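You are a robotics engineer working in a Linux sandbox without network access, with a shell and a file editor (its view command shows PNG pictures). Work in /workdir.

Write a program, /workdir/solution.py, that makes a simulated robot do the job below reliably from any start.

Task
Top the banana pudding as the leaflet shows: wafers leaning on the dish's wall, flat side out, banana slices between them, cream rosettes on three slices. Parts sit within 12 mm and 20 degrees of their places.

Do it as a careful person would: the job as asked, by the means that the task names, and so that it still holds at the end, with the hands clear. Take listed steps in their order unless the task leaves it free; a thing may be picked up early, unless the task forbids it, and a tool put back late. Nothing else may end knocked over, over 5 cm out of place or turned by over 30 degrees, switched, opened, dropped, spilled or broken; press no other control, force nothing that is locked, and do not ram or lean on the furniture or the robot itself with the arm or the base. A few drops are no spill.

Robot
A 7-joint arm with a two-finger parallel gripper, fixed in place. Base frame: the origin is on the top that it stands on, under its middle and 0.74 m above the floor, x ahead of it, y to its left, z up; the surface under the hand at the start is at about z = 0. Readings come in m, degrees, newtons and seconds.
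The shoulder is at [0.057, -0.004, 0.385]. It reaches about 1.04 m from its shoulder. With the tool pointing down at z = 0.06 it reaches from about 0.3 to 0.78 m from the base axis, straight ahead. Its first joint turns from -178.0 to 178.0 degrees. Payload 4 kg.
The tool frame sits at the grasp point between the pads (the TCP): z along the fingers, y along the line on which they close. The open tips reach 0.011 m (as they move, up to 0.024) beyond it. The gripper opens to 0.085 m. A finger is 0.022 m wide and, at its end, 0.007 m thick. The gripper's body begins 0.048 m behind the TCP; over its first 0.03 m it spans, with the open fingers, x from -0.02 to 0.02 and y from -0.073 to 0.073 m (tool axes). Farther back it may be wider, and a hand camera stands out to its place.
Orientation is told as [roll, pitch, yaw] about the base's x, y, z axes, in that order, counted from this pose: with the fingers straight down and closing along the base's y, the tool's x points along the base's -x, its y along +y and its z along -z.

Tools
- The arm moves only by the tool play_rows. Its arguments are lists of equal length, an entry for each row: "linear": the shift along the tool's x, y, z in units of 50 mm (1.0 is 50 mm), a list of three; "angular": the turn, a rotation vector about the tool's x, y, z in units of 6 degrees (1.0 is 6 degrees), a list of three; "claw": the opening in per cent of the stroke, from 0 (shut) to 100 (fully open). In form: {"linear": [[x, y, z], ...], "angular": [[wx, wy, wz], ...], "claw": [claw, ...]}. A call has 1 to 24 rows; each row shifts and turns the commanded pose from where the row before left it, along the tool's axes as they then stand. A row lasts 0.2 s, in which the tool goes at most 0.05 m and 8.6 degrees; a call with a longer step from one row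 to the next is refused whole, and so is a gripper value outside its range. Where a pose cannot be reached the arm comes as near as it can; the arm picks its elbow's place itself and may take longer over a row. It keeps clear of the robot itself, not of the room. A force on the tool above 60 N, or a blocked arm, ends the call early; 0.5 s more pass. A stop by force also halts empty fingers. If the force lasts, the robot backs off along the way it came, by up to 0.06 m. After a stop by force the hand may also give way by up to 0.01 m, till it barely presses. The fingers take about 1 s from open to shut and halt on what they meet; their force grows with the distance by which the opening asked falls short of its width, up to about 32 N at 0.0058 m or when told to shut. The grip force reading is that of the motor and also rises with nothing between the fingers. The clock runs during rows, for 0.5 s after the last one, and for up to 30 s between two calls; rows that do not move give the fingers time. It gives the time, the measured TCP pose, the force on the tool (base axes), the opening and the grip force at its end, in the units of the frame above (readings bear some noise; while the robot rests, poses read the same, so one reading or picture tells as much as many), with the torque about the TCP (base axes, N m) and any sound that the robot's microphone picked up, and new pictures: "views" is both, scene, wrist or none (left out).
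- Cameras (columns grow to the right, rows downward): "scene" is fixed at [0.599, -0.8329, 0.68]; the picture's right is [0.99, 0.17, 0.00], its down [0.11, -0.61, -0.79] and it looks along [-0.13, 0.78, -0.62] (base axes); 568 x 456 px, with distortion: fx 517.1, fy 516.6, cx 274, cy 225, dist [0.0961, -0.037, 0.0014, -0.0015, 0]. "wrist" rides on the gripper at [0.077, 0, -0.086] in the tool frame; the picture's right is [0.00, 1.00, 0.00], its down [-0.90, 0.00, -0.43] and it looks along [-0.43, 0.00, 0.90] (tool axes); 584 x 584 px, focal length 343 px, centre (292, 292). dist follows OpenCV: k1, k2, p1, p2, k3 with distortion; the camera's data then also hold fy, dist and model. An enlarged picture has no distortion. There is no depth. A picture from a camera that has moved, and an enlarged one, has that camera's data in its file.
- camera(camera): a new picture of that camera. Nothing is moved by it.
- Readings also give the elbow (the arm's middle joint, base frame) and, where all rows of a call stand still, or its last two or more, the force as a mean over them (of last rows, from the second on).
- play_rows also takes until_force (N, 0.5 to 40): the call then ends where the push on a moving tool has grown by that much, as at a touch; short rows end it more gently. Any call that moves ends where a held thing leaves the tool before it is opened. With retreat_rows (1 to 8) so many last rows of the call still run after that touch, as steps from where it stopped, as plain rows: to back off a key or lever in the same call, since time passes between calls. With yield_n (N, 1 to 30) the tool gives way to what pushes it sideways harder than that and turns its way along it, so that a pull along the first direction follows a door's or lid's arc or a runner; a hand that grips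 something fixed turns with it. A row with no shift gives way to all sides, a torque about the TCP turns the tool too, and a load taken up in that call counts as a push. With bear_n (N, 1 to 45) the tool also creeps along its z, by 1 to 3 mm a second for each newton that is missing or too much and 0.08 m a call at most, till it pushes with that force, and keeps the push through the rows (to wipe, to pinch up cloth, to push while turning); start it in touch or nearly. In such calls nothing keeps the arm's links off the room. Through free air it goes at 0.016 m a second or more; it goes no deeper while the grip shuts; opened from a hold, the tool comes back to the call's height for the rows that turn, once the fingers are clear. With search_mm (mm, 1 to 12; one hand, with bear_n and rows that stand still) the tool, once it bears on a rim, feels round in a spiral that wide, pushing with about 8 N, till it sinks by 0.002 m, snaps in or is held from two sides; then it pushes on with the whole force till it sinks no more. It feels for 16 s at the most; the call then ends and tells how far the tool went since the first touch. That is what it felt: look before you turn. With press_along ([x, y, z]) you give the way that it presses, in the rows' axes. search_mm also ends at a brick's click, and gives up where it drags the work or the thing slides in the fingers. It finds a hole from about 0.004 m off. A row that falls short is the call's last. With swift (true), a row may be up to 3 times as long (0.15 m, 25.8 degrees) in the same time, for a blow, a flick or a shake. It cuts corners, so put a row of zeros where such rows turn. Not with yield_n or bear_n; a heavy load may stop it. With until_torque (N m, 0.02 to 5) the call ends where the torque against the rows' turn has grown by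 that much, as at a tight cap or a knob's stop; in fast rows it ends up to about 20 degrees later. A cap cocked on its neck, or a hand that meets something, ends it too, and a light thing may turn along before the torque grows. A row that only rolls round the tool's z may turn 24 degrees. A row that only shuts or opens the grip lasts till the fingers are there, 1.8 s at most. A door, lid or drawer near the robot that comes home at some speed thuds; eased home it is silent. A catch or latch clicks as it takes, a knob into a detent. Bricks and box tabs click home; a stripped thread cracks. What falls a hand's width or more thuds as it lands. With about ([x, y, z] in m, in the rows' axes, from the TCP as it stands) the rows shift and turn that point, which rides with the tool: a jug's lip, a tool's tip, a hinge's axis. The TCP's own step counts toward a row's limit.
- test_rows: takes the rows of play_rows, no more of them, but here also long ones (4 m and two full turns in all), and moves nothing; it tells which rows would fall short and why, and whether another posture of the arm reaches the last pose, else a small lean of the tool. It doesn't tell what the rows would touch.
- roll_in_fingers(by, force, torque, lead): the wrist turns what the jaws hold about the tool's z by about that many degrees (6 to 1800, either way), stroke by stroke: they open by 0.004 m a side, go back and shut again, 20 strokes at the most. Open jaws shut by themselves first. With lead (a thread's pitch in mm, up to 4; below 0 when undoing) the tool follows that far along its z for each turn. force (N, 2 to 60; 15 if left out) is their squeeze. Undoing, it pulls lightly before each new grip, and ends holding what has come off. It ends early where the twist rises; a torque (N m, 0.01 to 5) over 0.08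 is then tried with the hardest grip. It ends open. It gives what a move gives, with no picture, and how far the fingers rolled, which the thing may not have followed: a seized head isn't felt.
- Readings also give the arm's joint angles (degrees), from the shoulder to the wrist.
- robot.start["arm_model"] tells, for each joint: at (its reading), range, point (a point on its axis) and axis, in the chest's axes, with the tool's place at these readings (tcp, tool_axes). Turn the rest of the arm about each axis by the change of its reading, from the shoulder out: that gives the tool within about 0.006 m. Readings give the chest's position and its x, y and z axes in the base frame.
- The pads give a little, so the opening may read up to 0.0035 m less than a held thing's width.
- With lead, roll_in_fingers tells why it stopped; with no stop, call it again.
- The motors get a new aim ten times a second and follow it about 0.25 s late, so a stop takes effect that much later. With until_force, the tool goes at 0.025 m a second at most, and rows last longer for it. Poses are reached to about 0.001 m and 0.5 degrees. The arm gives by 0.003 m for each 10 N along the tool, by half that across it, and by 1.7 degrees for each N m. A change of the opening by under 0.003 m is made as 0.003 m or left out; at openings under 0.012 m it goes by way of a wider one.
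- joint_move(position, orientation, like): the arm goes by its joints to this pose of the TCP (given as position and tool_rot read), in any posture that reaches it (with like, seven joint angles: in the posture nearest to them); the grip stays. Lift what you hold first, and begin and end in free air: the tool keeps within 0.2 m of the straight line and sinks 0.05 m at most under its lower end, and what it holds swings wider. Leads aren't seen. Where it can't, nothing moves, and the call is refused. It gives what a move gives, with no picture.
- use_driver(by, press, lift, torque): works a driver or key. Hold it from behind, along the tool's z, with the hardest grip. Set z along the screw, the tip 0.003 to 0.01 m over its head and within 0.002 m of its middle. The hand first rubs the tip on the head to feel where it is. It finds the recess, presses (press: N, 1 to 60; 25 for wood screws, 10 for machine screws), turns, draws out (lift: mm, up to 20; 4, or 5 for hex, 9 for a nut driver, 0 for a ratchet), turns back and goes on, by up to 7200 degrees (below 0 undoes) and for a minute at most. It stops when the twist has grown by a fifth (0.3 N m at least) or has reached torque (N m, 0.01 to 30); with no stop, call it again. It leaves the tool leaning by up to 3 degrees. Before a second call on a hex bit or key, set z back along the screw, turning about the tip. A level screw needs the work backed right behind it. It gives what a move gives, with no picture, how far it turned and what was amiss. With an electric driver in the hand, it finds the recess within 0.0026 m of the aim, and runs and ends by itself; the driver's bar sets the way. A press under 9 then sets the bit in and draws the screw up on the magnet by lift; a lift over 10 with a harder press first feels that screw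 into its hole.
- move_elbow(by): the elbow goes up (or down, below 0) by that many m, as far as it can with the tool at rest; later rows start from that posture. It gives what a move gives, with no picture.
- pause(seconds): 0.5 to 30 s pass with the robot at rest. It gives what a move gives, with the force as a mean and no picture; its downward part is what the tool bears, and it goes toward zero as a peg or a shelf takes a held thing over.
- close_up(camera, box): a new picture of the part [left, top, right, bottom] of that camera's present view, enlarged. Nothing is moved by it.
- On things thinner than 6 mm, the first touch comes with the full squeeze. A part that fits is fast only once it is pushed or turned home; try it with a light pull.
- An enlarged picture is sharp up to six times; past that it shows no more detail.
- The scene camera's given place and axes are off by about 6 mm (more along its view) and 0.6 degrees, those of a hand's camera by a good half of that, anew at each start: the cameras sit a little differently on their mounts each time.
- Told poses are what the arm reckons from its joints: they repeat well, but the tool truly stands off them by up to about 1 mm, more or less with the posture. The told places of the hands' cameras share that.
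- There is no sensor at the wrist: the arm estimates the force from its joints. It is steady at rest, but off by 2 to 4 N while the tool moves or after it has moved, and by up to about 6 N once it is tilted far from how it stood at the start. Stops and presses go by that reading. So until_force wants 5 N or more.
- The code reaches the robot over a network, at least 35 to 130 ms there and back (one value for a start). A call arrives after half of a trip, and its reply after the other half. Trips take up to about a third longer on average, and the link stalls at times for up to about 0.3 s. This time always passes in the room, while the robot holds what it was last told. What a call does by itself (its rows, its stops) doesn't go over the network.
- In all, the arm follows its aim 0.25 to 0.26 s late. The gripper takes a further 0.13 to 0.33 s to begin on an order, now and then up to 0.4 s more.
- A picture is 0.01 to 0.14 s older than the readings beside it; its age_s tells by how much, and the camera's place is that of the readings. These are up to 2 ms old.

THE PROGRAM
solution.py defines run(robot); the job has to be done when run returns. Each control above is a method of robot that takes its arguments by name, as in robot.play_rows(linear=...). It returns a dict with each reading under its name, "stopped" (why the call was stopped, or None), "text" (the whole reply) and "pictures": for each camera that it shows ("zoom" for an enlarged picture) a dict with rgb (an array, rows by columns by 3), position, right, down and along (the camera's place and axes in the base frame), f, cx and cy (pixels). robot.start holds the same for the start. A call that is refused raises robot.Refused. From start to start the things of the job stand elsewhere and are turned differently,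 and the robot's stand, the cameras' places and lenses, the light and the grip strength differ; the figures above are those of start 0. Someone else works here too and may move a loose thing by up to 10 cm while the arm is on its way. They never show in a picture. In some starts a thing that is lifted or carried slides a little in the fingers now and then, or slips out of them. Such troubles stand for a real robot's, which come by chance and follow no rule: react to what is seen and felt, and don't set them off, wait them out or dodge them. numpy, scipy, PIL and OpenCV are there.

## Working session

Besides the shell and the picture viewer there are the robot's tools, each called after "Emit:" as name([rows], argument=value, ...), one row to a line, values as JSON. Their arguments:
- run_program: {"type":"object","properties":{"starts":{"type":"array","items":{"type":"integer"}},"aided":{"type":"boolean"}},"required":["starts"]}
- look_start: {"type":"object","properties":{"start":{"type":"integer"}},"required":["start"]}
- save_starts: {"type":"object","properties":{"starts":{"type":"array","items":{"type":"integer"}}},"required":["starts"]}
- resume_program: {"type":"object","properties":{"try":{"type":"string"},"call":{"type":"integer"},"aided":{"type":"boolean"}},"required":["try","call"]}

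Start 0 reads:
time: 0.0
position: [0.3838, -0.3038, 0.3397]
tool_rot: [0.0, 0.0, 0.0]
wrist_force: [0.0, 0.0, 0.0]
ft_torque: [0.0, 0.0, 0.0]
gripper_width: 0.0852
grasp_force: 0.0
joint angles: [-39.5, 21.7, 5.5, 92.0, -2.3, 66.3, -134.5]
elbow: [0.177, -0.103, 0.7761]
chest position: [-0.0, -0.0, 0.3846]
chest axes: [[1.0, 0.0, 0.0], [0.0, 1.0, 0.0], [0.0, 0.0, 1.0]]
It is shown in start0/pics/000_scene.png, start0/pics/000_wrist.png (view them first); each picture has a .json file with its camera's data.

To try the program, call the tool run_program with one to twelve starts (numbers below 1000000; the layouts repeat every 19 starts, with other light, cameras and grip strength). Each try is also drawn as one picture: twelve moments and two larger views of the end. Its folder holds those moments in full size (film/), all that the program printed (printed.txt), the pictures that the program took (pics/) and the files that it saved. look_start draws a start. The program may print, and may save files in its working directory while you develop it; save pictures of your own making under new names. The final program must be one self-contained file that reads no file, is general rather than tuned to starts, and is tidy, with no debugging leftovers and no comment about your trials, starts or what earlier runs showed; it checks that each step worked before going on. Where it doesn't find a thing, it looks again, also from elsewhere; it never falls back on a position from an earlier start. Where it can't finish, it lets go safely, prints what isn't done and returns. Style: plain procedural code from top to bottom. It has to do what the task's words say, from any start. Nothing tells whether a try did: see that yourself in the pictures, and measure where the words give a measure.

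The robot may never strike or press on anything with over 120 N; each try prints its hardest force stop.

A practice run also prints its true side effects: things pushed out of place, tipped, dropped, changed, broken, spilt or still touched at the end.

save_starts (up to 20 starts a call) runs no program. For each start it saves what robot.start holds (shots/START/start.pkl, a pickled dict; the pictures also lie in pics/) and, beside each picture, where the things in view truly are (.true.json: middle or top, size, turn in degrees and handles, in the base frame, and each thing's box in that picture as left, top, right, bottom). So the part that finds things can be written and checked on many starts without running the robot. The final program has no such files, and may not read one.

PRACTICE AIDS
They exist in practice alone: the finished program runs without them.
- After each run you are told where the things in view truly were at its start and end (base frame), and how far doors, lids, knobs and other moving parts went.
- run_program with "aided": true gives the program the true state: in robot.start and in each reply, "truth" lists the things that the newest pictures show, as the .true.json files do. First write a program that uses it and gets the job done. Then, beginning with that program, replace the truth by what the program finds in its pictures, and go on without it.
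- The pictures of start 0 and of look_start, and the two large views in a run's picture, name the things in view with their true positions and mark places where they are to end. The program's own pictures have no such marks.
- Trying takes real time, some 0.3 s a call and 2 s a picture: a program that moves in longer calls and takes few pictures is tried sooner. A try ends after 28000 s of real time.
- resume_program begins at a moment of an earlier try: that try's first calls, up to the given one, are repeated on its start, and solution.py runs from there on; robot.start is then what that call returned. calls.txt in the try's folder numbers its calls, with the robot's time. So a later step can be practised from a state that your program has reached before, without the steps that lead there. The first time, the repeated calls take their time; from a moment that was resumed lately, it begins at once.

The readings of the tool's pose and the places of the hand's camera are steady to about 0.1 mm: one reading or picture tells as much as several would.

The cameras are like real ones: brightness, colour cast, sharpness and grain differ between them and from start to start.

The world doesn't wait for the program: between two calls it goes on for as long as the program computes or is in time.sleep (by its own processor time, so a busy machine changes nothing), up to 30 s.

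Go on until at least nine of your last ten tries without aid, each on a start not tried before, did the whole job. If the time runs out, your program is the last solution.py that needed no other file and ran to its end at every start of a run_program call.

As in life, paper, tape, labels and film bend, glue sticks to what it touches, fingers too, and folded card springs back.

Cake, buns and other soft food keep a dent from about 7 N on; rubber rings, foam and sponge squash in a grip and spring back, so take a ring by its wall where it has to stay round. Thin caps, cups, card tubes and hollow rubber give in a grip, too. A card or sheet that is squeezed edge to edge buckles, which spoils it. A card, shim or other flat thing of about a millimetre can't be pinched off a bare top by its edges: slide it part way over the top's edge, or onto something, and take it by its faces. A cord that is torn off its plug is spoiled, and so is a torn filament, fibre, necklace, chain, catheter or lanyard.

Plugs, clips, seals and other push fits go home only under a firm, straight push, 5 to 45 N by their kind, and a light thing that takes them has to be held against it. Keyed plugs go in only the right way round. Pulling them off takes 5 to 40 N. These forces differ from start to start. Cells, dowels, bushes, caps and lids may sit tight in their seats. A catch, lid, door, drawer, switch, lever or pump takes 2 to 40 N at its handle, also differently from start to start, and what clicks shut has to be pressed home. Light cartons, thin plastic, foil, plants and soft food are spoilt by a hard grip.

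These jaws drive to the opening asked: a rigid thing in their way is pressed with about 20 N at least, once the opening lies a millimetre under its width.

```bash
cd /workdir; ls -laR . | head -50; cat start0/pics/*.json; nproc; free -g; python3 -V
```

```text
.:
total 16
drwxr-xr-x  4 agent agent 4096 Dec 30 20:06 .
drwxr-xr-x 22 root  root  4096 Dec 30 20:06 ..
drwxr-xr-x  2 agent agent 4096 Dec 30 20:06 pics
drwxr-xr-x  3 agent agent 4096 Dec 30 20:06 start0

./pics:
total 8
drwxr-xr-x 2 agent agent 4096 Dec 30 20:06 .
drwxr-xr-x 4 agent agent 4096 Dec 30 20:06 ..

./start0:
total 12
drwxr-xr-x 3 agent agent 4096 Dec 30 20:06 .
drwxr-xr-x 4 agent agent 4096 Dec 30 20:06 ..
drwxr-xr-x 2 agent agent 4096 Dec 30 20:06 pics

./start0/pics:
total 796
drwxr-xr-x 2 agent agent   4096 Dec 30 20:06 .
drwxr-xr-x 3 agent agent   4096 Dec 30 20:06 ..
-rw-r--r-- 1 agent agent    272 Jan  1  1970 000_scene.json
-rw-r--r-- 1 agent agent 363215 Jan  1  1970 000_scene.png
-rw-r--r-- 1 agent agent    195 Jan  1  1970 000_wrist.json
-rw-r--r-- 1 agent agent 433428 Jan  1  1970 000_wrist.png
{"position": [0.599, -0.8329, 0.68], "right": [0.9852, 0.1712, 0.0], "down": [0.1055, -0.6071, -0.7876], "along": [-0.1349, 0.776, -0.6162], "f": 517.1, "cx": 274.0, "cy": 225.0, "fy": 516.6, "dist": [0.0961, -0.037, 0.0014, -0.0015, 0], "model": "radial", "age_s": 0.052}{"position": [0.3071, -0.3037, 0.426], "right": [0.0007, 1.0, 0.0007], "down": [0.9027, -0.0009, 0.4302], "along": [0.4302, 0.0004, -0.9027], "f": 343.2, "cx": 292.0, "cy": 292.0, "age_s": 0.049}2
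               total        used        free      shared  buff/cache   available
Mem:               3           0           3           0           0           3
Swap:              0           0           0
Python 3.13.15
```

View /workdir/start0/pics/000_scene.png

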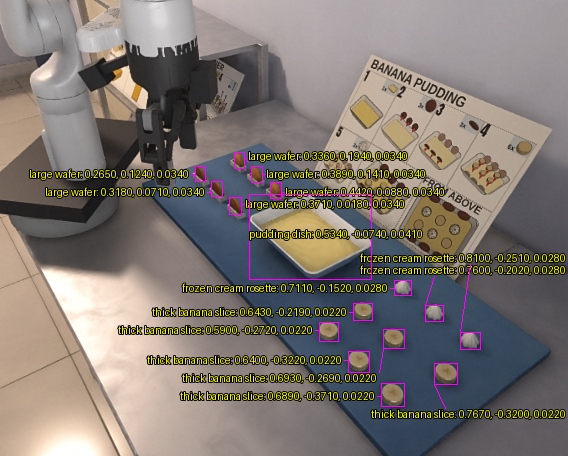

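View /workdir/start0/pics/000_wrist.png

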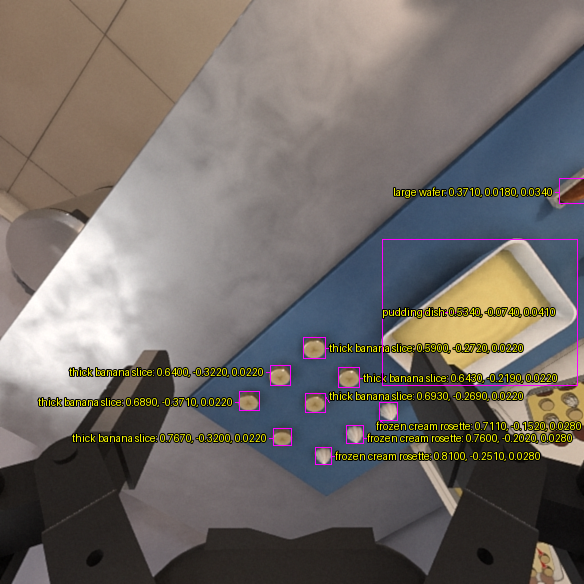

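Emit:
save_starts(starts=[0,1,2,3,4,5,6,7,8,9,10,11,12,13,14,15,16,17,18])

```text
shots/0: start.pkl, pics/000_scene.true.json, pics/000_wrist.true.json
shots/1: start.pkl, pics/000_scene.true.json, pics/000_wrist.true.json
shots/2: start.pkl, pics/000_scene.true.json, pics/000_wrist.true.json
shots/3: start.pkl, pics/000_scene.true.json, pics/000_wrist.true.json
shots/4: start.pkl, pics/000_scene.true.json, pics/000_wrist.true.json
shots/5: start.pkl, pics/000_scene.true.json, pics/000_wrist.true.json
shots/6: start.pkl, pics/000_scene.true.json, pics/000_wrist.true.json
shots/7: start.pkl, pics/000_scene.true.json, pics/000_wrist.true.json
shots/8: start.pkl, pics/000_scene.true.json, pics/000_wrist.true.json
shots/9: start.pkl, pics/000_scene.true.json, pics/000_wrist.true.json
shots/10: start.pkl, pics/000_scene.true.json, pics/000_wrist.true.json
shots/11: start.pkl, pics/000_scene.true.json, pics/000_wrist.true.json
shots/12: start.pkl, pics/000_scene.true.json, pics/000_wrist.true.json
shots/13: start.pkl, pics/000_scene.true.json, pics/000_wrist.true.json
shots/14: start.pkl, pics/000_scene.true.json, pics/000_wrist.true.json
shots/15: start.pkl, pics/000_scene.true.json, pics/000_wrist.true.json
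shots/16: start.pkl, pics/000_scene.true.json, pics/000_wrist.true.json
shots/17: start.pkl, pics/000_scene.true.json, pics/000_wrist.true.json
shots/18: start.pkl, pics/000_scene.true.json, pics/000_wrist.true.json
```

```bash
cd /workdir; ls -R shots/0; cat shots/0/pics/000_scene.true.json; python3 -c "
import pickle
d=pickle.load(open('shots/0/start.pkl','rb'))
for k,v in d.items():
    if k=='pictures':
        for c,p in v.items():
            print(c,{a:(b if a!='rgb' else b.shape) for a,b in p.items()})
    else: print(k,v)
"
```

```text
shots/0:
pics
start.pkl

shots/0/pics:
000_scene.json
000_scene.png
000_scene.true.json
000_wrist.json
000_wrist.png
000_wrist.true.json
{"time_s": 0.0, "things": [{"name": "large wafer", "centre": [0.336, 0.194, 0.034], "size": [0.037, 0.037, 0.01], "yaw": -45.0, "tilt": 90, "foot_top_z": [0.016, 0.053], "box": [234, 152, 244, 168]}, {"name": "thick banana slice", "centre": [0.59, -0.272, 0.022], "size": [0.03, 0.029, 0.011], "yaw": -45.0, "tilt": 0, "foot_top_z": [0.016, 0.027], "box": [319, 322, 338, 341]}, {"name": "large wafer", "centre": [0.389, 0.141, 0.034], "size": [0.037, 0.037, 0.01], "yaw": -45.0, "tilt": 90, "foot_top_z": [0.016, 0.053], "box": [251, 166, 262, 182]}, {"name": "thick banana slice", "centre": [0.64, -0.322, 0.022], "size": [0.03, 0.029, 0.011], "yaw": 10.0, "tilt": 0, "foot_top_z": [0.016, 0.027], "box": [348, 351, 369, 372]}, {"name": "large wafer", "centre": [0.442, 0.088, 0.034], "size": [0.037, 0.037, 0.01], "yaw": -45.0, "tilt": 90, "foot_top_z": [0.016, 0.053], "box": [270, 182, 281, 198]}, {"name": "thick banana slice", "centre": [0.689, -0.371, 0.022], "size": [0.03, 0.029, 0.011], "yaw": 65.0, "tilt": 0, "foot_top_z": [0.016, 0.027], "box": [381, 383, 404, 406]}, {"name": "large wafer", "centre":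 [0.265, 0.124, 0.034], "size": [0.037, 0.037, 0.01], "yaw": -45.0, "tilt": 90, "foot_top_z": [0.016, 0.053], "box": [195, 166, 205, 181]}, {"name": "thick banana slice", "centre": [0.643, -0.219, 0.022], "size": [0.03, 0.029, 0.011], "yaw": 120.0, "tilt": 0, "foot_top_z": [0.016, 0.027], "box": [353, 303, 372, 320]}, {"name": "large wafer", "centre": [0.318, 0.071, 0.034], "size": [0.037, 0.037, 0.01], "yaw": -45.0, "tilt": 90, "foot_top_z": [0.016, 0.053], "box": [211, 181, 222, 196]}, {"name": "thick banana slice", "centre": [0.693, -0.269, 0.022], "size": [0.03, 0.029, 0.011], "yaw": 175.0, "tilt": 0, "foot_top_z": [0.016, 0.027], "box": [383, 329, 404, 348]}, {"name": "large wafer", "centre": [0.371, 0.018, 0.034], "size": [0.037, 0.037, 0.01], "yaw": -45.0, "tilt": 90, "foot_top_z": [0.016, 0.053], "box": [229, 197, 241, 214]}, {"name": "thick banana slice", "centre": [0.767, -0.32, 0.022], "size": [0.03, 0.029, 0.011], "yaw": 56.0, "tilt": 0, "foot_top_z": [0.016, 0.027], "box": [434, 363, 457, 384]}, {"name": "frozen cream rosette", "centre": [0.711, -0.152, 0.028], "size": [0.025, 0.025, 0.024], "yaw": -45.0, "tilt": 0, "foot_top_z": [0.016, 0.041], "box": [394, 280, 411, 295]}, {"name": "frozen cream rosette", "centre": [0.76, -0.202, 0.028], "size": [0.025, 0.025, 0.024], "yaw": -45.0, "tilt": 0, "foot_top_z": [0.016, 0.041], "box": [425, 305, 443, 321]}, {"name": "frozen cream rosette", "centre": [0.81, -0.251, 0.028], "size": [0.025, 0.025, 0.024], "yaw": -45.0, "tilt": 0, "foot_top_z": [0.016, 0.041], "box": [460, 332, 480, 349]}, {"name": "pudding dish", "centre": [0.534, -0.074, 0.041], "size": [0.2, 0.15, 0.05], "yaw": -45.0, "tilt": 0, "foot_top_z": [0.016, 0.066], "box": [249, 194, 371, 279]}]}stopped None
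text time: 0.0
position: [0.3838, -0.3038, 0.3397]
tool_rot: [0.0, 0.0, 0.0]
wrist_force: [0.0, 0.0, 0.0]
ft_torque: [0.0, 0.0, 0.0]
gripper_width: 0.0852
grasp_force: 0.0
joint angles: [-39.5, 21.7, 5.5, 92.0, -2.3, 66.3, -134.5]
elbow: [0.177, -0.103, 0.7761]
chest position: [-0.0, -0.0, 0.3846]
chest axes: [[1.0, 0.0, 0.0], [0.0, 1.0, 0.0], [0.0, 0.0, 1.0]]
time 0.0
position [0.3838, -0.3038, 0.3397]
tool_rot [0.0, 0.0, 0.0]
wrist_force [0.0, 0.0, 0.0]
ft_torque [0.0, 0.0, 0.0]
gripper_width 0.0852
grasp_force 0.0
joint angles [-39.5, 21.7, 5.5, 92.0, -2.3, 66.3, -134.5]
elbow [0.177, -0.103, 0.7761]
chest position [-0.0, -0.0, 0.3846]
chest axes [[1.0, 0.0, 0.0], [0.0, 1.0, 0.0], [0.0, 0.0, 1.0]]
scene {'position': array([ 0.599 , -0.8329,  0.68  ]), 'right': array([0.9852, 0.1712, 0.    ]), 'down': array([ 0.1055, -0.6071, -0.7876]), 'along': array([-0.1349,  0.776 , -0.6162]), 'f': 517.1, 'cx': 274.0, 'cy': 225.0, 'fy': 516.6, 'dist': array([ 0.0961, -0.037 ,  0.0014, -0.0015,  0.    ]), 'model': 'radial', 'age_s': 0.052, 'rgb': (456, 568, 3)}
wrist {'position': array([ 0.3071, -0.3037,  0.426 ]), 'right': array([7.e-04, 1.e+00, 7.e-04]), 'down': array([ 9.027e-01, -9.000e-04,  4.302e-01]), 'along': array([ 4.302e-01,  4.000e-04, -9.027e-01]), 'f': 343.2, 'cx': 292.0, 'cy': 292.0, 'age_s': 0.049, 'rgb': (584, 584, 3)}
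arm_model {'at': [-39.47, 21.71, 5.52, 92.05, -2.27, 66.34, -134.51], 'range': [[-175.0, 175.0], [-126.0, 126.0], [-175.0, 175.0], [2.0, 145.0], [-175.0, 175.0], [-117.0, 117.0], [-175.0, 175.0]], 'point': [[0.06, 0.0, -0.1283], [0.0566, -0.0041, 0.0], [0.1126, -0.0585, 0.1955], [0.1771, -0.1035, 0.3907], [0.3154, -0.2351, 0.3069], [0.3836, -0.3042, 0.2644], [0.3838, -0.304, 0.097]], 'axis': [[0.0, 0.0, 1.0], [0.6357, 0.7719, 0.0], [-0.2855, 0.2351, -0.9291], [0.7017, 0.7116, -0.0356], [-0.6422, 0.6533, 0.4011], [0.7134, 0.7008, 0.0008], [-0.0007, -0.0004, 1.0]], 'slides': [False, False, False, False, False, False, False], 'tcp': [0.3839, -0.3039, -0.0451], 'tool_axes': [[-1.0, 0.0004, -0.0007], [0.0004, 1.0, 0.0004], [0.0007, 0.0004, -1.0]]}
```

```bash
cd /workdir; mkdir -p tmp; python3 -c "
import pickle, numpy as np, cv2
ims=[]
for s in range(19):
    d=pickle.load(open(f'shots/{s}/start.pkl','rb'))
    im=d['pictures']['scene']['rgb'].copy()
    print(s,im.shape,d['pictures']['scene']['position'],d['position'],d['tool_rot'],d['pictures']['wrist']['rgb'].shape,d['pictures']['wrist']['f'])
    im=cv2.resize(im,(568,456))
    cv2.putText(im,str(s),(10,30),0,1,(255,0,0),2)
    ims.append(im)
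ims.append(ims[0]*0)
for k in range(0,20,6):
    g=(ims+[ims[0]*0]*6)[k:k+6]
    cv2.imwrite(f'tmp/m{k}.png',np.vstack([np.hstack(g[:3]),np.hstack(g[3:])])[:,:,::-1])
d=pickle.load(open('shots/0/start.pkl','rb'))
cv2.imwrite('tmp/s0.png',cv2.resize(d['pictures']['scene']['rgb'],None,fx=3,fy=3,interpolation=cv2.INTER_CUBIC)[:,:,::-1])
"
```

```text
0 (456, 568, 3) [ 0.599  -0.8329  0.68  ] [0.3838, -0.3038, 0.3397] [0.0, 0.0, 0.0] (584, 584, 3) 343.2
1 (456, 568, 3) [ 0.507  -1.0332  1.0763] [0.3196, -0.4403, 0.3279] [-0.3, 0.0, 0.1] (584, 584, 3) 343.2
2 (456, 568, 3) [ 0.7057 -0.7155  0.7823] [0.5141, 0.3071, 0.3011] [0.0, 0.0, 0.0] (584, 584, 3) 343.2
3 (456, 568, 3) [ 0.4557 -0.8353  1.1995] [0.4552, 0.2663, 0.3757] [0.0, -0.1, 0.0] (584, 584, 3) 343.2
4 (456, 568, 3) [ 0.516  -1.1749  0.8257] [0.3671, 0.2733, 0.2979] [0.1, 0.0, 0.1] (584, 584, 3) 343.2
5 (456, 568, 3) [ 0.5915 -0.8629  0.6396] [0.5103, -0.1866, 0.3484] [0.0, 0.1, 0.0] (584, 584, 3) 343.2
6 (456, 568, 3) [ 0.6904 -0.9869  1.0181] [0.5268, -0.1006, 0.334] [0.0, 0.0, 0.0] (584, 584, 3) 343.2
7 (456, 568, 3) [ 1.0199 -0.1377  0.8264] [0.5297, -0.1206, 0.2705] [0.0, 0.0, -0.1] (584, 584, 3) 343.2
8 (456, 568, 3) [ 0.6611 -0.8657  0.7002] [0.5428, -0.0247, 0.3203] [0.0, 0.0, 0.0] (584, 584, 3) 343.2
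9 (456, 568, 3) [1.0093 0.0607 0.7516] [0.545, -0.0198, 0.2777] [-0.1, -0.1, 0.0] (584, 584, 3) 343.2
10 (456, 568, 3) [ 1.1384 -0.1273  1.1813] [0.158, 0.436, 0.292] [0.1, 0.0, 0.0] (584, 584, 3) 343.2
11 (456, 568, 3) [ 0.4839 -0.6318  0.8983] [0.4591, 0.0281, 0.3651] [0.0, 0.0, 0.0] (584, 584, 3) 343.2
12 (456, 568, 3) [ 0.7036 -0.8037  0.6822] [0.5367, -0.0838, 0.3467] [0.1, 0.1, 0.1] (584, 584, 3) 343.2
13 (456, 568, 3) [ 0.7719 -0.7197  0.7825] [0.4171, 0.2914, 0.2934] [-0.1, 0.1, 0.0] (584, 584, 3) 343.2
14 (456, 568, 3) [ 0.8411 -0.7379  0.7231] [0.5398, -0.0637, 0.3156] [0.0, 0.0, 0.0] (584, 584, 3) 343.2
15 (456, 568, 3) [ 0.6321 -0.8142  0.7504] [0.3382, -0.4251, 0.2791] [0.1, 0.0, 0.0] (584, 584, 3) 343.2
16 (456, 568, 3) [ 0.7744 -0.6631  0.8015] [0.4626, -0.2392, 0.2811] [0.0, 0.0, 0.0] (584, 584, 3) 343.2
17 (456, 568, 3) [ 0.6186 -0.7605  0.8117] [0.3071, -0.3457, 0.3007] [0.0, 0.0, 0.0] (584, 584, 3) 343.2
18 (456, 568, 3) [ 0.7099 -0.6163  0.8971] [0.3627, -0.3547, 0.3231] [0.0, 0.1, -0.1] (584, 584, 3) 343.2
```

View /workdir/tmp/s0.png

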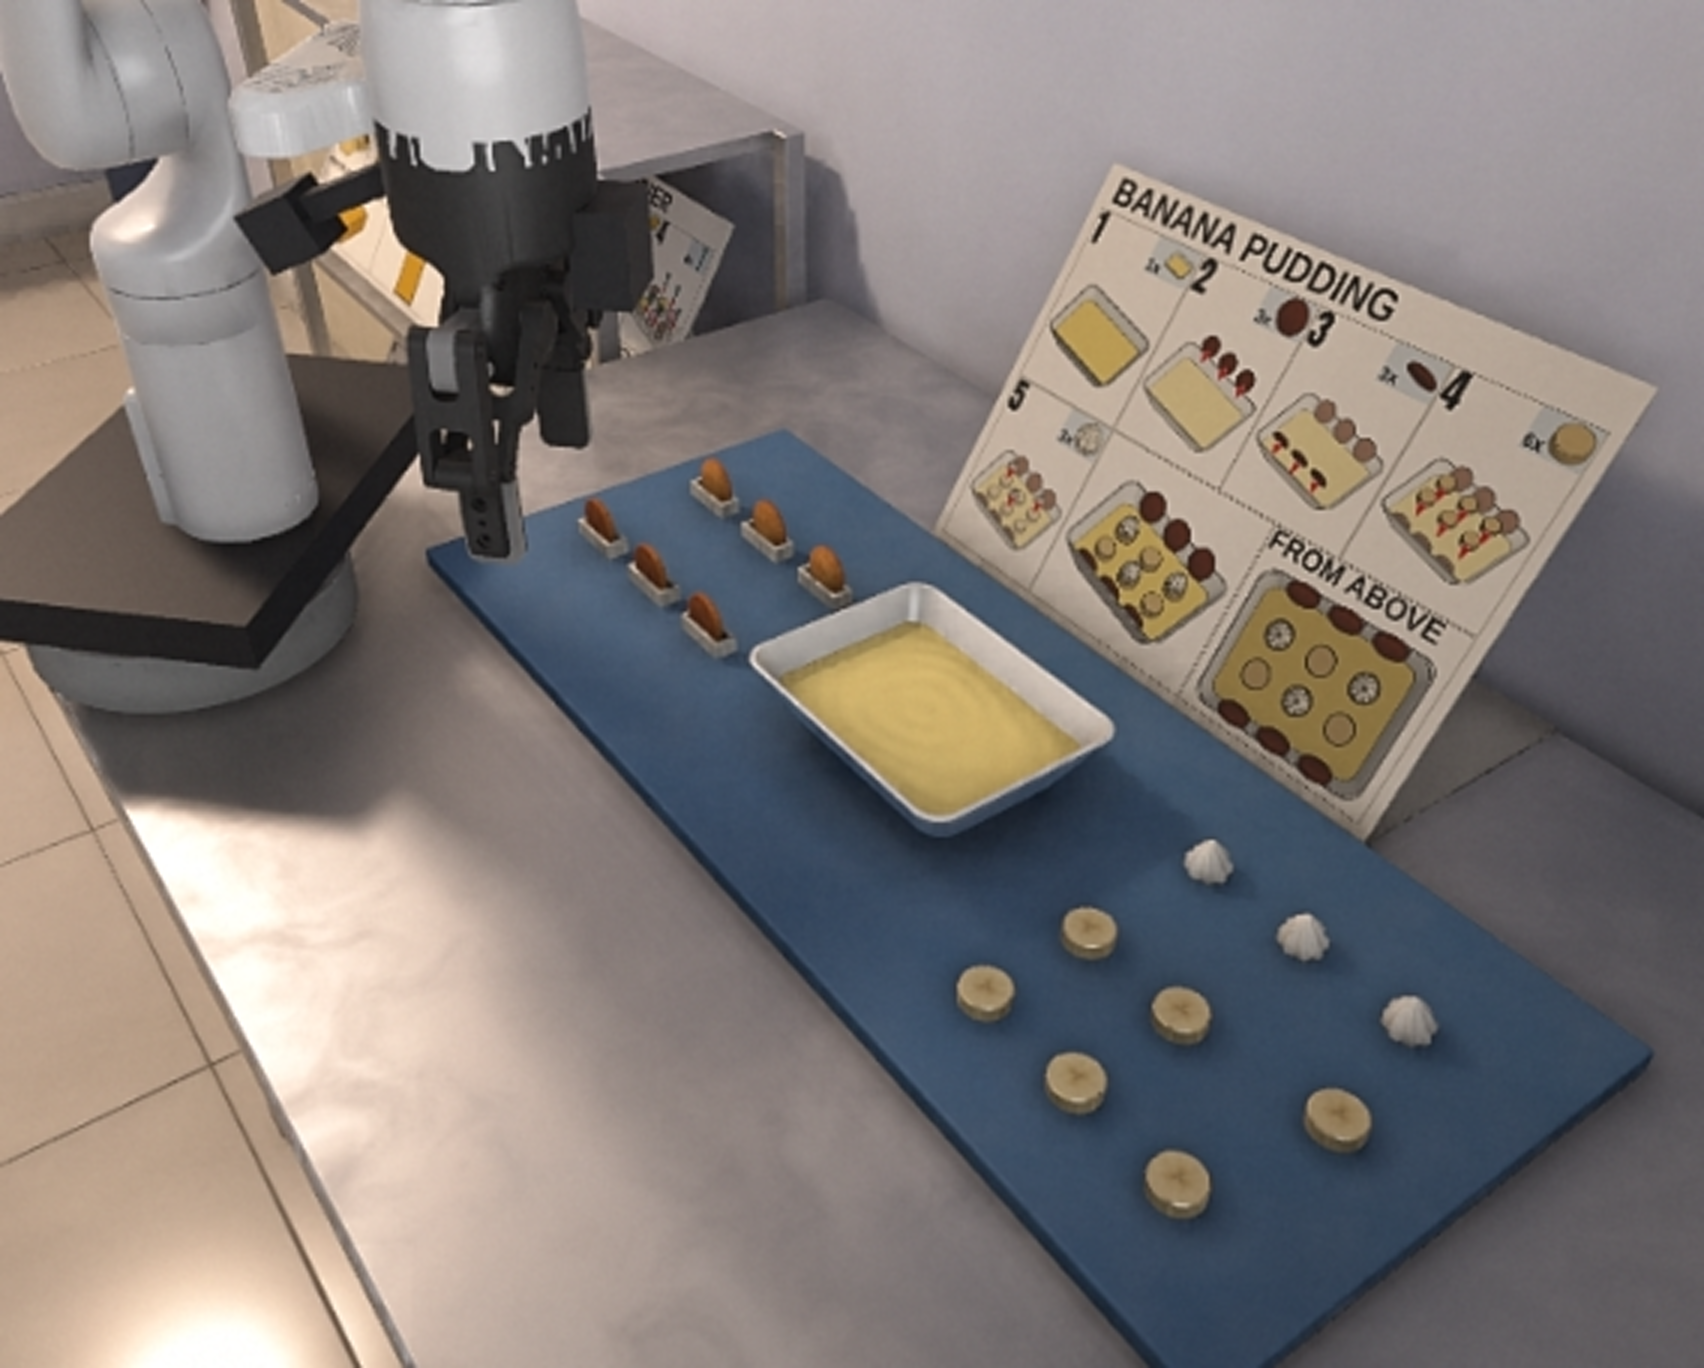

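View /workdir/tmp/m0.png

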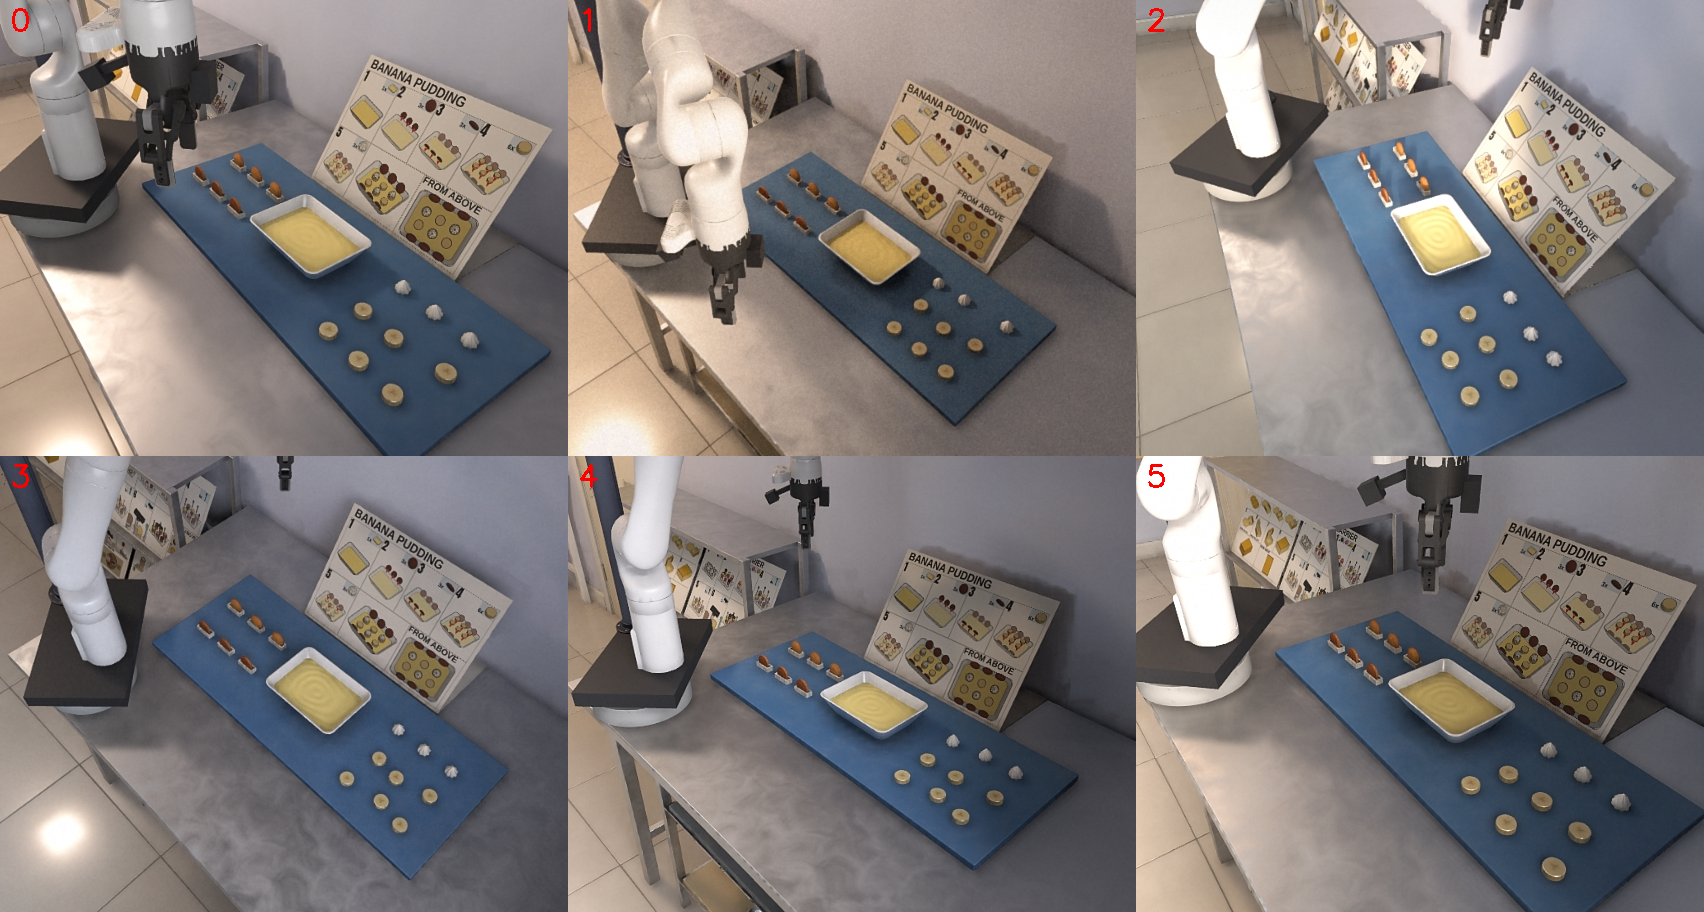

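View /workdir/tmp/m6.png

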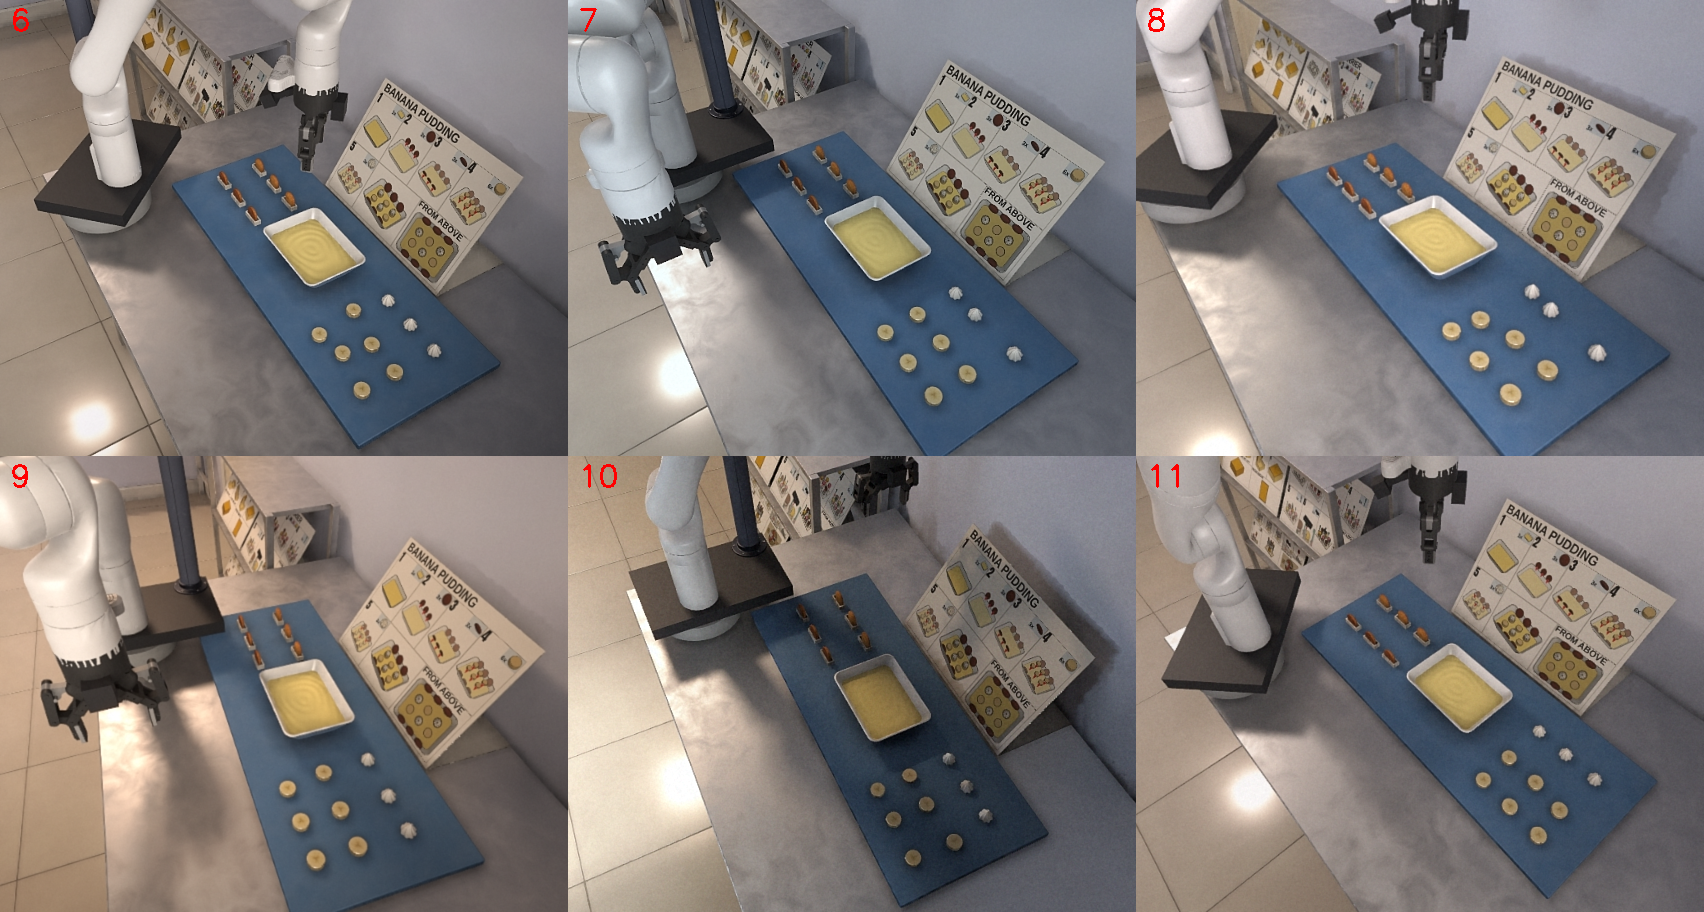

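View /workdir/tmp/m12.png

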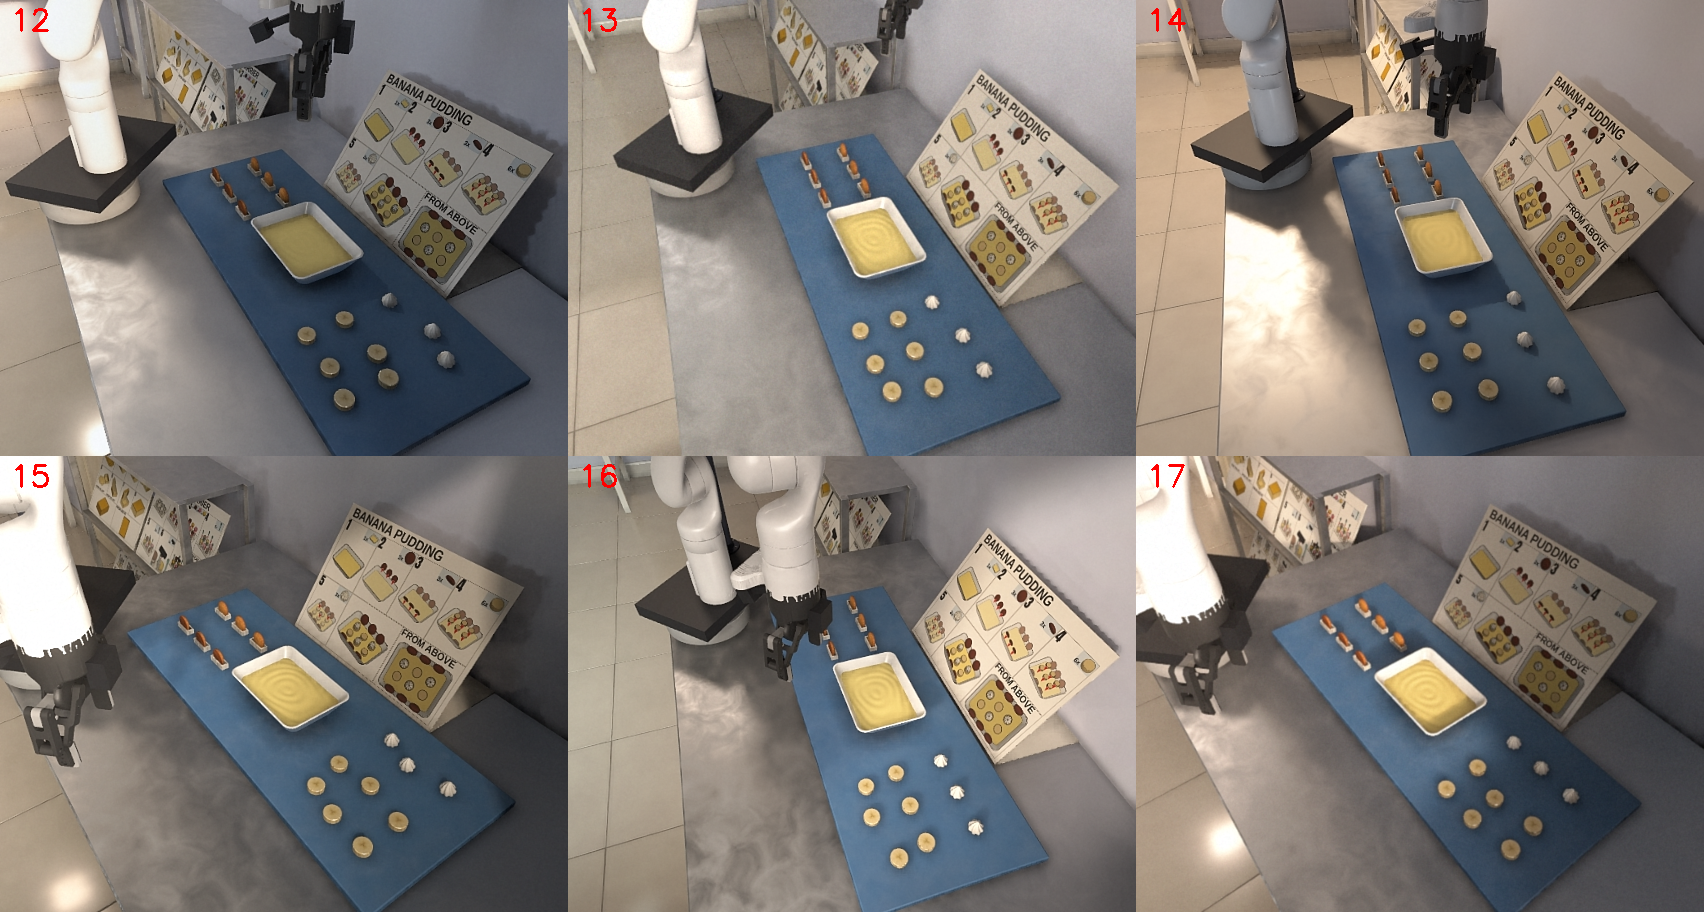

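```bash
cd /workdir; python3 -c "
import json, numpy as np
np.set_printoptions(precision=3,suppress=True,linewidth=200)
for s in range(19):
    t=json.load(open(f'shots/{s}/pics/000_scene.true.json'))['things']
    d=[x for x in t if 'dish' in x['name']][0]
    a=np.radians(d['yaw']);R=np.array([[np.cos(a),np.sin(a)],[-np.sin(a),np.cos(a)]])
    print(s,d['centre'],d['yaw'],d['size'],d['foot_top_z'],len(t))
    for n in ['wafer','slice','rosette']:
        print('   ',n,[(tuple(np.round(1000*R@(np.array(x['centre'][:2])-d['centre'][:2])).astype(int).tolist()),round(x['yaw']-d['yaw']) if n=='wafer' else round(np.hypot(*x['centre'][:2])*1000)) for x in t if n in x['name']], set(tuple(x['size']) for x in t if n in x['name']))
"
```

```text
0 [0.534, -0.074, 0.041] -45.0 [0.2, 0.15, 0.05] [0.016, 0.066] 16
    wafer [((-330, 49), 0), ((-255, 49), 0), ((-180, 49), 0), ((-330, -50), 0), ((-255, -50), 0), ((-180, -50), 0)] {(0.037, 0.037, 0.01)}
    slice [((180, -100), 650), ((250, -100), 716), ((320, -100), 783), ((180, -25), 679), ((250, -25), 743), ((339, -9), 831)] {(0.03, 0.029, 0.011)}
    rosette [((180, 70), 727), ((250, 69), 786), ((320, 70), 848)] {(0.025, 0.025, 0.024)}Traceback (most recent call last):
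  File "<string>", line 6, in <module>
    d=[x for x in t if 'dish' in x['name']][0]
      ~~~~~~~~~~~~~~~~~~~~~~~~~~~~~~~~~~~~~^^^
IndexError: list index out of range
```

```bash
cd /workdir; cat > solution.py <<'E'
import numpy as np
def run(robot):
    print(dir(robot))
    print(robot.start.get('truth'))
    for box in ([300,45,560,290],[395,185,495,280],[350,150,420,220],[370,75,490,175],[455,120,545,205],[315,120,385,190],[185,140,295,225],[240,180,380,290],[380,270,490,360]):
        r=robot.close_up(camera='scene',box=box)
        print({k:(v if k!='rgb' else v.shape) for k,v in r['pictures']['zoom'].items()}, r['text'])
E
```

```text
(no output)
```

Emit:
run_program(starts=[0], aided=true)

```text
start 0: the program ran to its end; ended at 0 s after 9 calls; force stops 0; side effects: none; picture: runs/002_start0/film.png
truly, at the start (base frame, m): large wafer middle [0.336, 0.194, 0.034], turned -45.0 degrees; thick banana slice middle [0.59, -0.272, 0.022], turned -45.0 degrees; large wafer middle [0.389, 0.141, 0.034], turned -45.0 degrees; thick banana slice middle [0.64, -0.322, 0.022], turned 10.0 degrees; large wafer middle [0.442, 0.088, 0.034], turned -45.0 degrees; thick banana slice middle [0.689, -0.371, 0.022], turned 65.0 degrees; large wafer middle [0.265, 0.124, 0.034], turned -45.0 degrees; thick banana slice middle [0.643, -0.219, 0.022], turned 120.0 degrees; large wafer middle [0.318, 0.071, 0.034], turned -45.0 degrees; thick banana slice middle [0.693, -0.269, 0.022], turned 175.0 degrees; large wafer middle [0.371, 0.018, 0.034], turned -45.0 degrees; thick banana slice middle [0.767, -0.32, 0.022], turned 56.0 degrees; frozen cream rosette middle [0.711, -0.152, 0.028], turned -45.0 degrees; frozen cream rosette middle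 [0.76, -0.202, 0.028], turned -45.0 degrees; frozen cream rosette middle [0.81, -0.251, 0.028], turned -45.0 degrees; pudding dish middle [0.534, -0.074, 0.041], turned -45.0 degrees
truly, at the end (base frame, m): large wafer middle [0.336, 0.194, 0.034], turned -45.0 degrees; thick banana slice middle [0.59, -0.272, 0.022], turned -45.0 degrees; large wafer middle [0.389, 0.141, 0.034], turned -45.0 degrees; thick banana slice middle [0.64, -0.322, 0.022], turned 10.0 degrees; large wafer middle [0.442, 0.088, 0.034], turned -45.0 degrees; thick banana slice middle [0.689, -0.371, 0.022], turned 65.0 degrees; large wafer middle [0.265, 0.124, 0.034], turned -45.0 degrees; thick banana slice middle [0.643, -0.219, 0.022], turned 120.0 degrees; large wafer middle [0.318, 0.071, 0.034], turned -45.0 degrees; thick banana slice middle [0.693, -0.269, 0.022], turned 175.0 degrees; large wafer middle [0.371, 0.018, 0.034], turned -45.0 degrees; thick banana slice middle [0.767, -0.32, 0.022], turned 56.0 degrees; frozen cream rosette middle [0.711, -0.152, 0.028], turned -45.0 degrees; frozen cream rosette middle [0.76, -0.202, 0.028], turned -45.0 degrees; frozen cream rosette middle [0.81, -0.251, 0.028], turned -45.0 degrees; pudding dish middle [0.534, -0.074, 0.041], turned -45.0 degrees
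, 'rgb': (453, 568, 3)} 1.86 times; it has an f, cx and cy of its own
{'position': array([ 0.599 , -0.8329,  0.68  ]), 'right': array([0.9852, 0.1712, 0.    ]), 'down': array([ 0.1055, -0.6071, -0.7876]), 'along': array([-0.1349,  0.776 , -0.6162]), 'f': 2478.3, 'cx': -526.9, 'cy': 190.9, 'age_s': 0.085, 'rgb': (453, 568, 3)} 4.79 times; it has an f, cx and cy of its own
{'position': array([ 0.599 , -0.8329,  0.68  ]), 'right': array([0.9852, 0.1712, 0.    ]), 'down': array([ 0.1055, -0.6071, -0.7876]), 'along': array([-0.1349,  0.776 , -0.6162]), 'f': 3354.6, 'cx': -432.6, 'cy': 485.3, 'age_s': 0.068, 'rgb': (453, 568, 3)} 6.49 times; it has an f, cx and cy of its own
{'position': array([ 0.599 , -0.8329,  0.68  ]), 'right': array([0.9852, 0.1712, 0.    ]), 'down': array([ 0.1055, -0.6071, -0.7876]), 'along': array([-0.1349,  0.776 , -0.6162]), 'f': 2358.3, 'cx': -419.0, 'cy': 678.6, 'age_s': 0.051, 'rgb': (453, 568, 3)} 4.56 times; it has an f, cx and cy of its own
{'position': array([ 0.599 , -0.8329,  0.68  ]), 'right': array([0.9852, 0.1712, 0.    ]), 'down': array([ 0.1055, -0.6071, -0.7876]), 'along': array([-0.1349,  0.776 , -0.6162]), 'f': 2785.7, 'cx': -913.0, 'cy': 559.7, 'age_s': 0.044, 'rgb': (453, 568, 3)} 5.39 times; it has an f, cx and cy of its own
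{'position': array([ 0.599 , -0.8329,  0.68  ]), 'right': array([0.9852, 0.1712, 0.    ]), 'down': array([ 0.1055, -0.6071, -0.7876]), 'along': array([-0.1349,  0.776 , -0.6162]), 'f': 3358.5, 'cx': -208.2, 'cy': 680.1, 'age_s': 0.037, 'rgb': (453, 568, 3)} 6.49 times; it has an f, cx and cy of its own
{'position': array([ 0.599 , -0.8329,  0.68  ]), 'right': array([0.9852, 0.1712, 0.    ]), 'down': array([ 0.1055, -0.6071, -0.7876]), 'along': array([-0.1349,  0.776 , -0.6162]), 'f': 2677.3, 'cx': 459.0, 'cy': 446.3, 'age_s': 0.077, 'rgb': (453, 568, 3)} 5.18 times; it has an f, cx and cy of its own
{'position': array([ 0.599 , -0.8329,  0.68  ]), 'right': array([0.9852, 0.1712, 0.    ]), 'down': array([ 0.1055, -0.6071, -0.7876]), 'along': array([-0.1349,  0.776 , -0.6162]), 'f': 2103.7, 'cx': 138.1, 'cy': 186.0, 'age_s': 0.06, 'rgb': (453, 568, 3)} 4.07 times; it has an f, cx and cy of its own
{'position': array([ 0.599 , -0.8329,  0.68  ]), 'right': array([0.9852, 0.1712, 0.    ]), 'down': array([ 0.1055, -0.6071, -0.7876]), 'along': array([-0.1349,  0.776 , -0.6162]), 'f': 2620.6, 'cx': -522.0, 'cy': -224.4, 'age_s': 0.063, 'rgb': (453, 568, 3)} 5.07 times; it has an f, cx and cy of its own
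```

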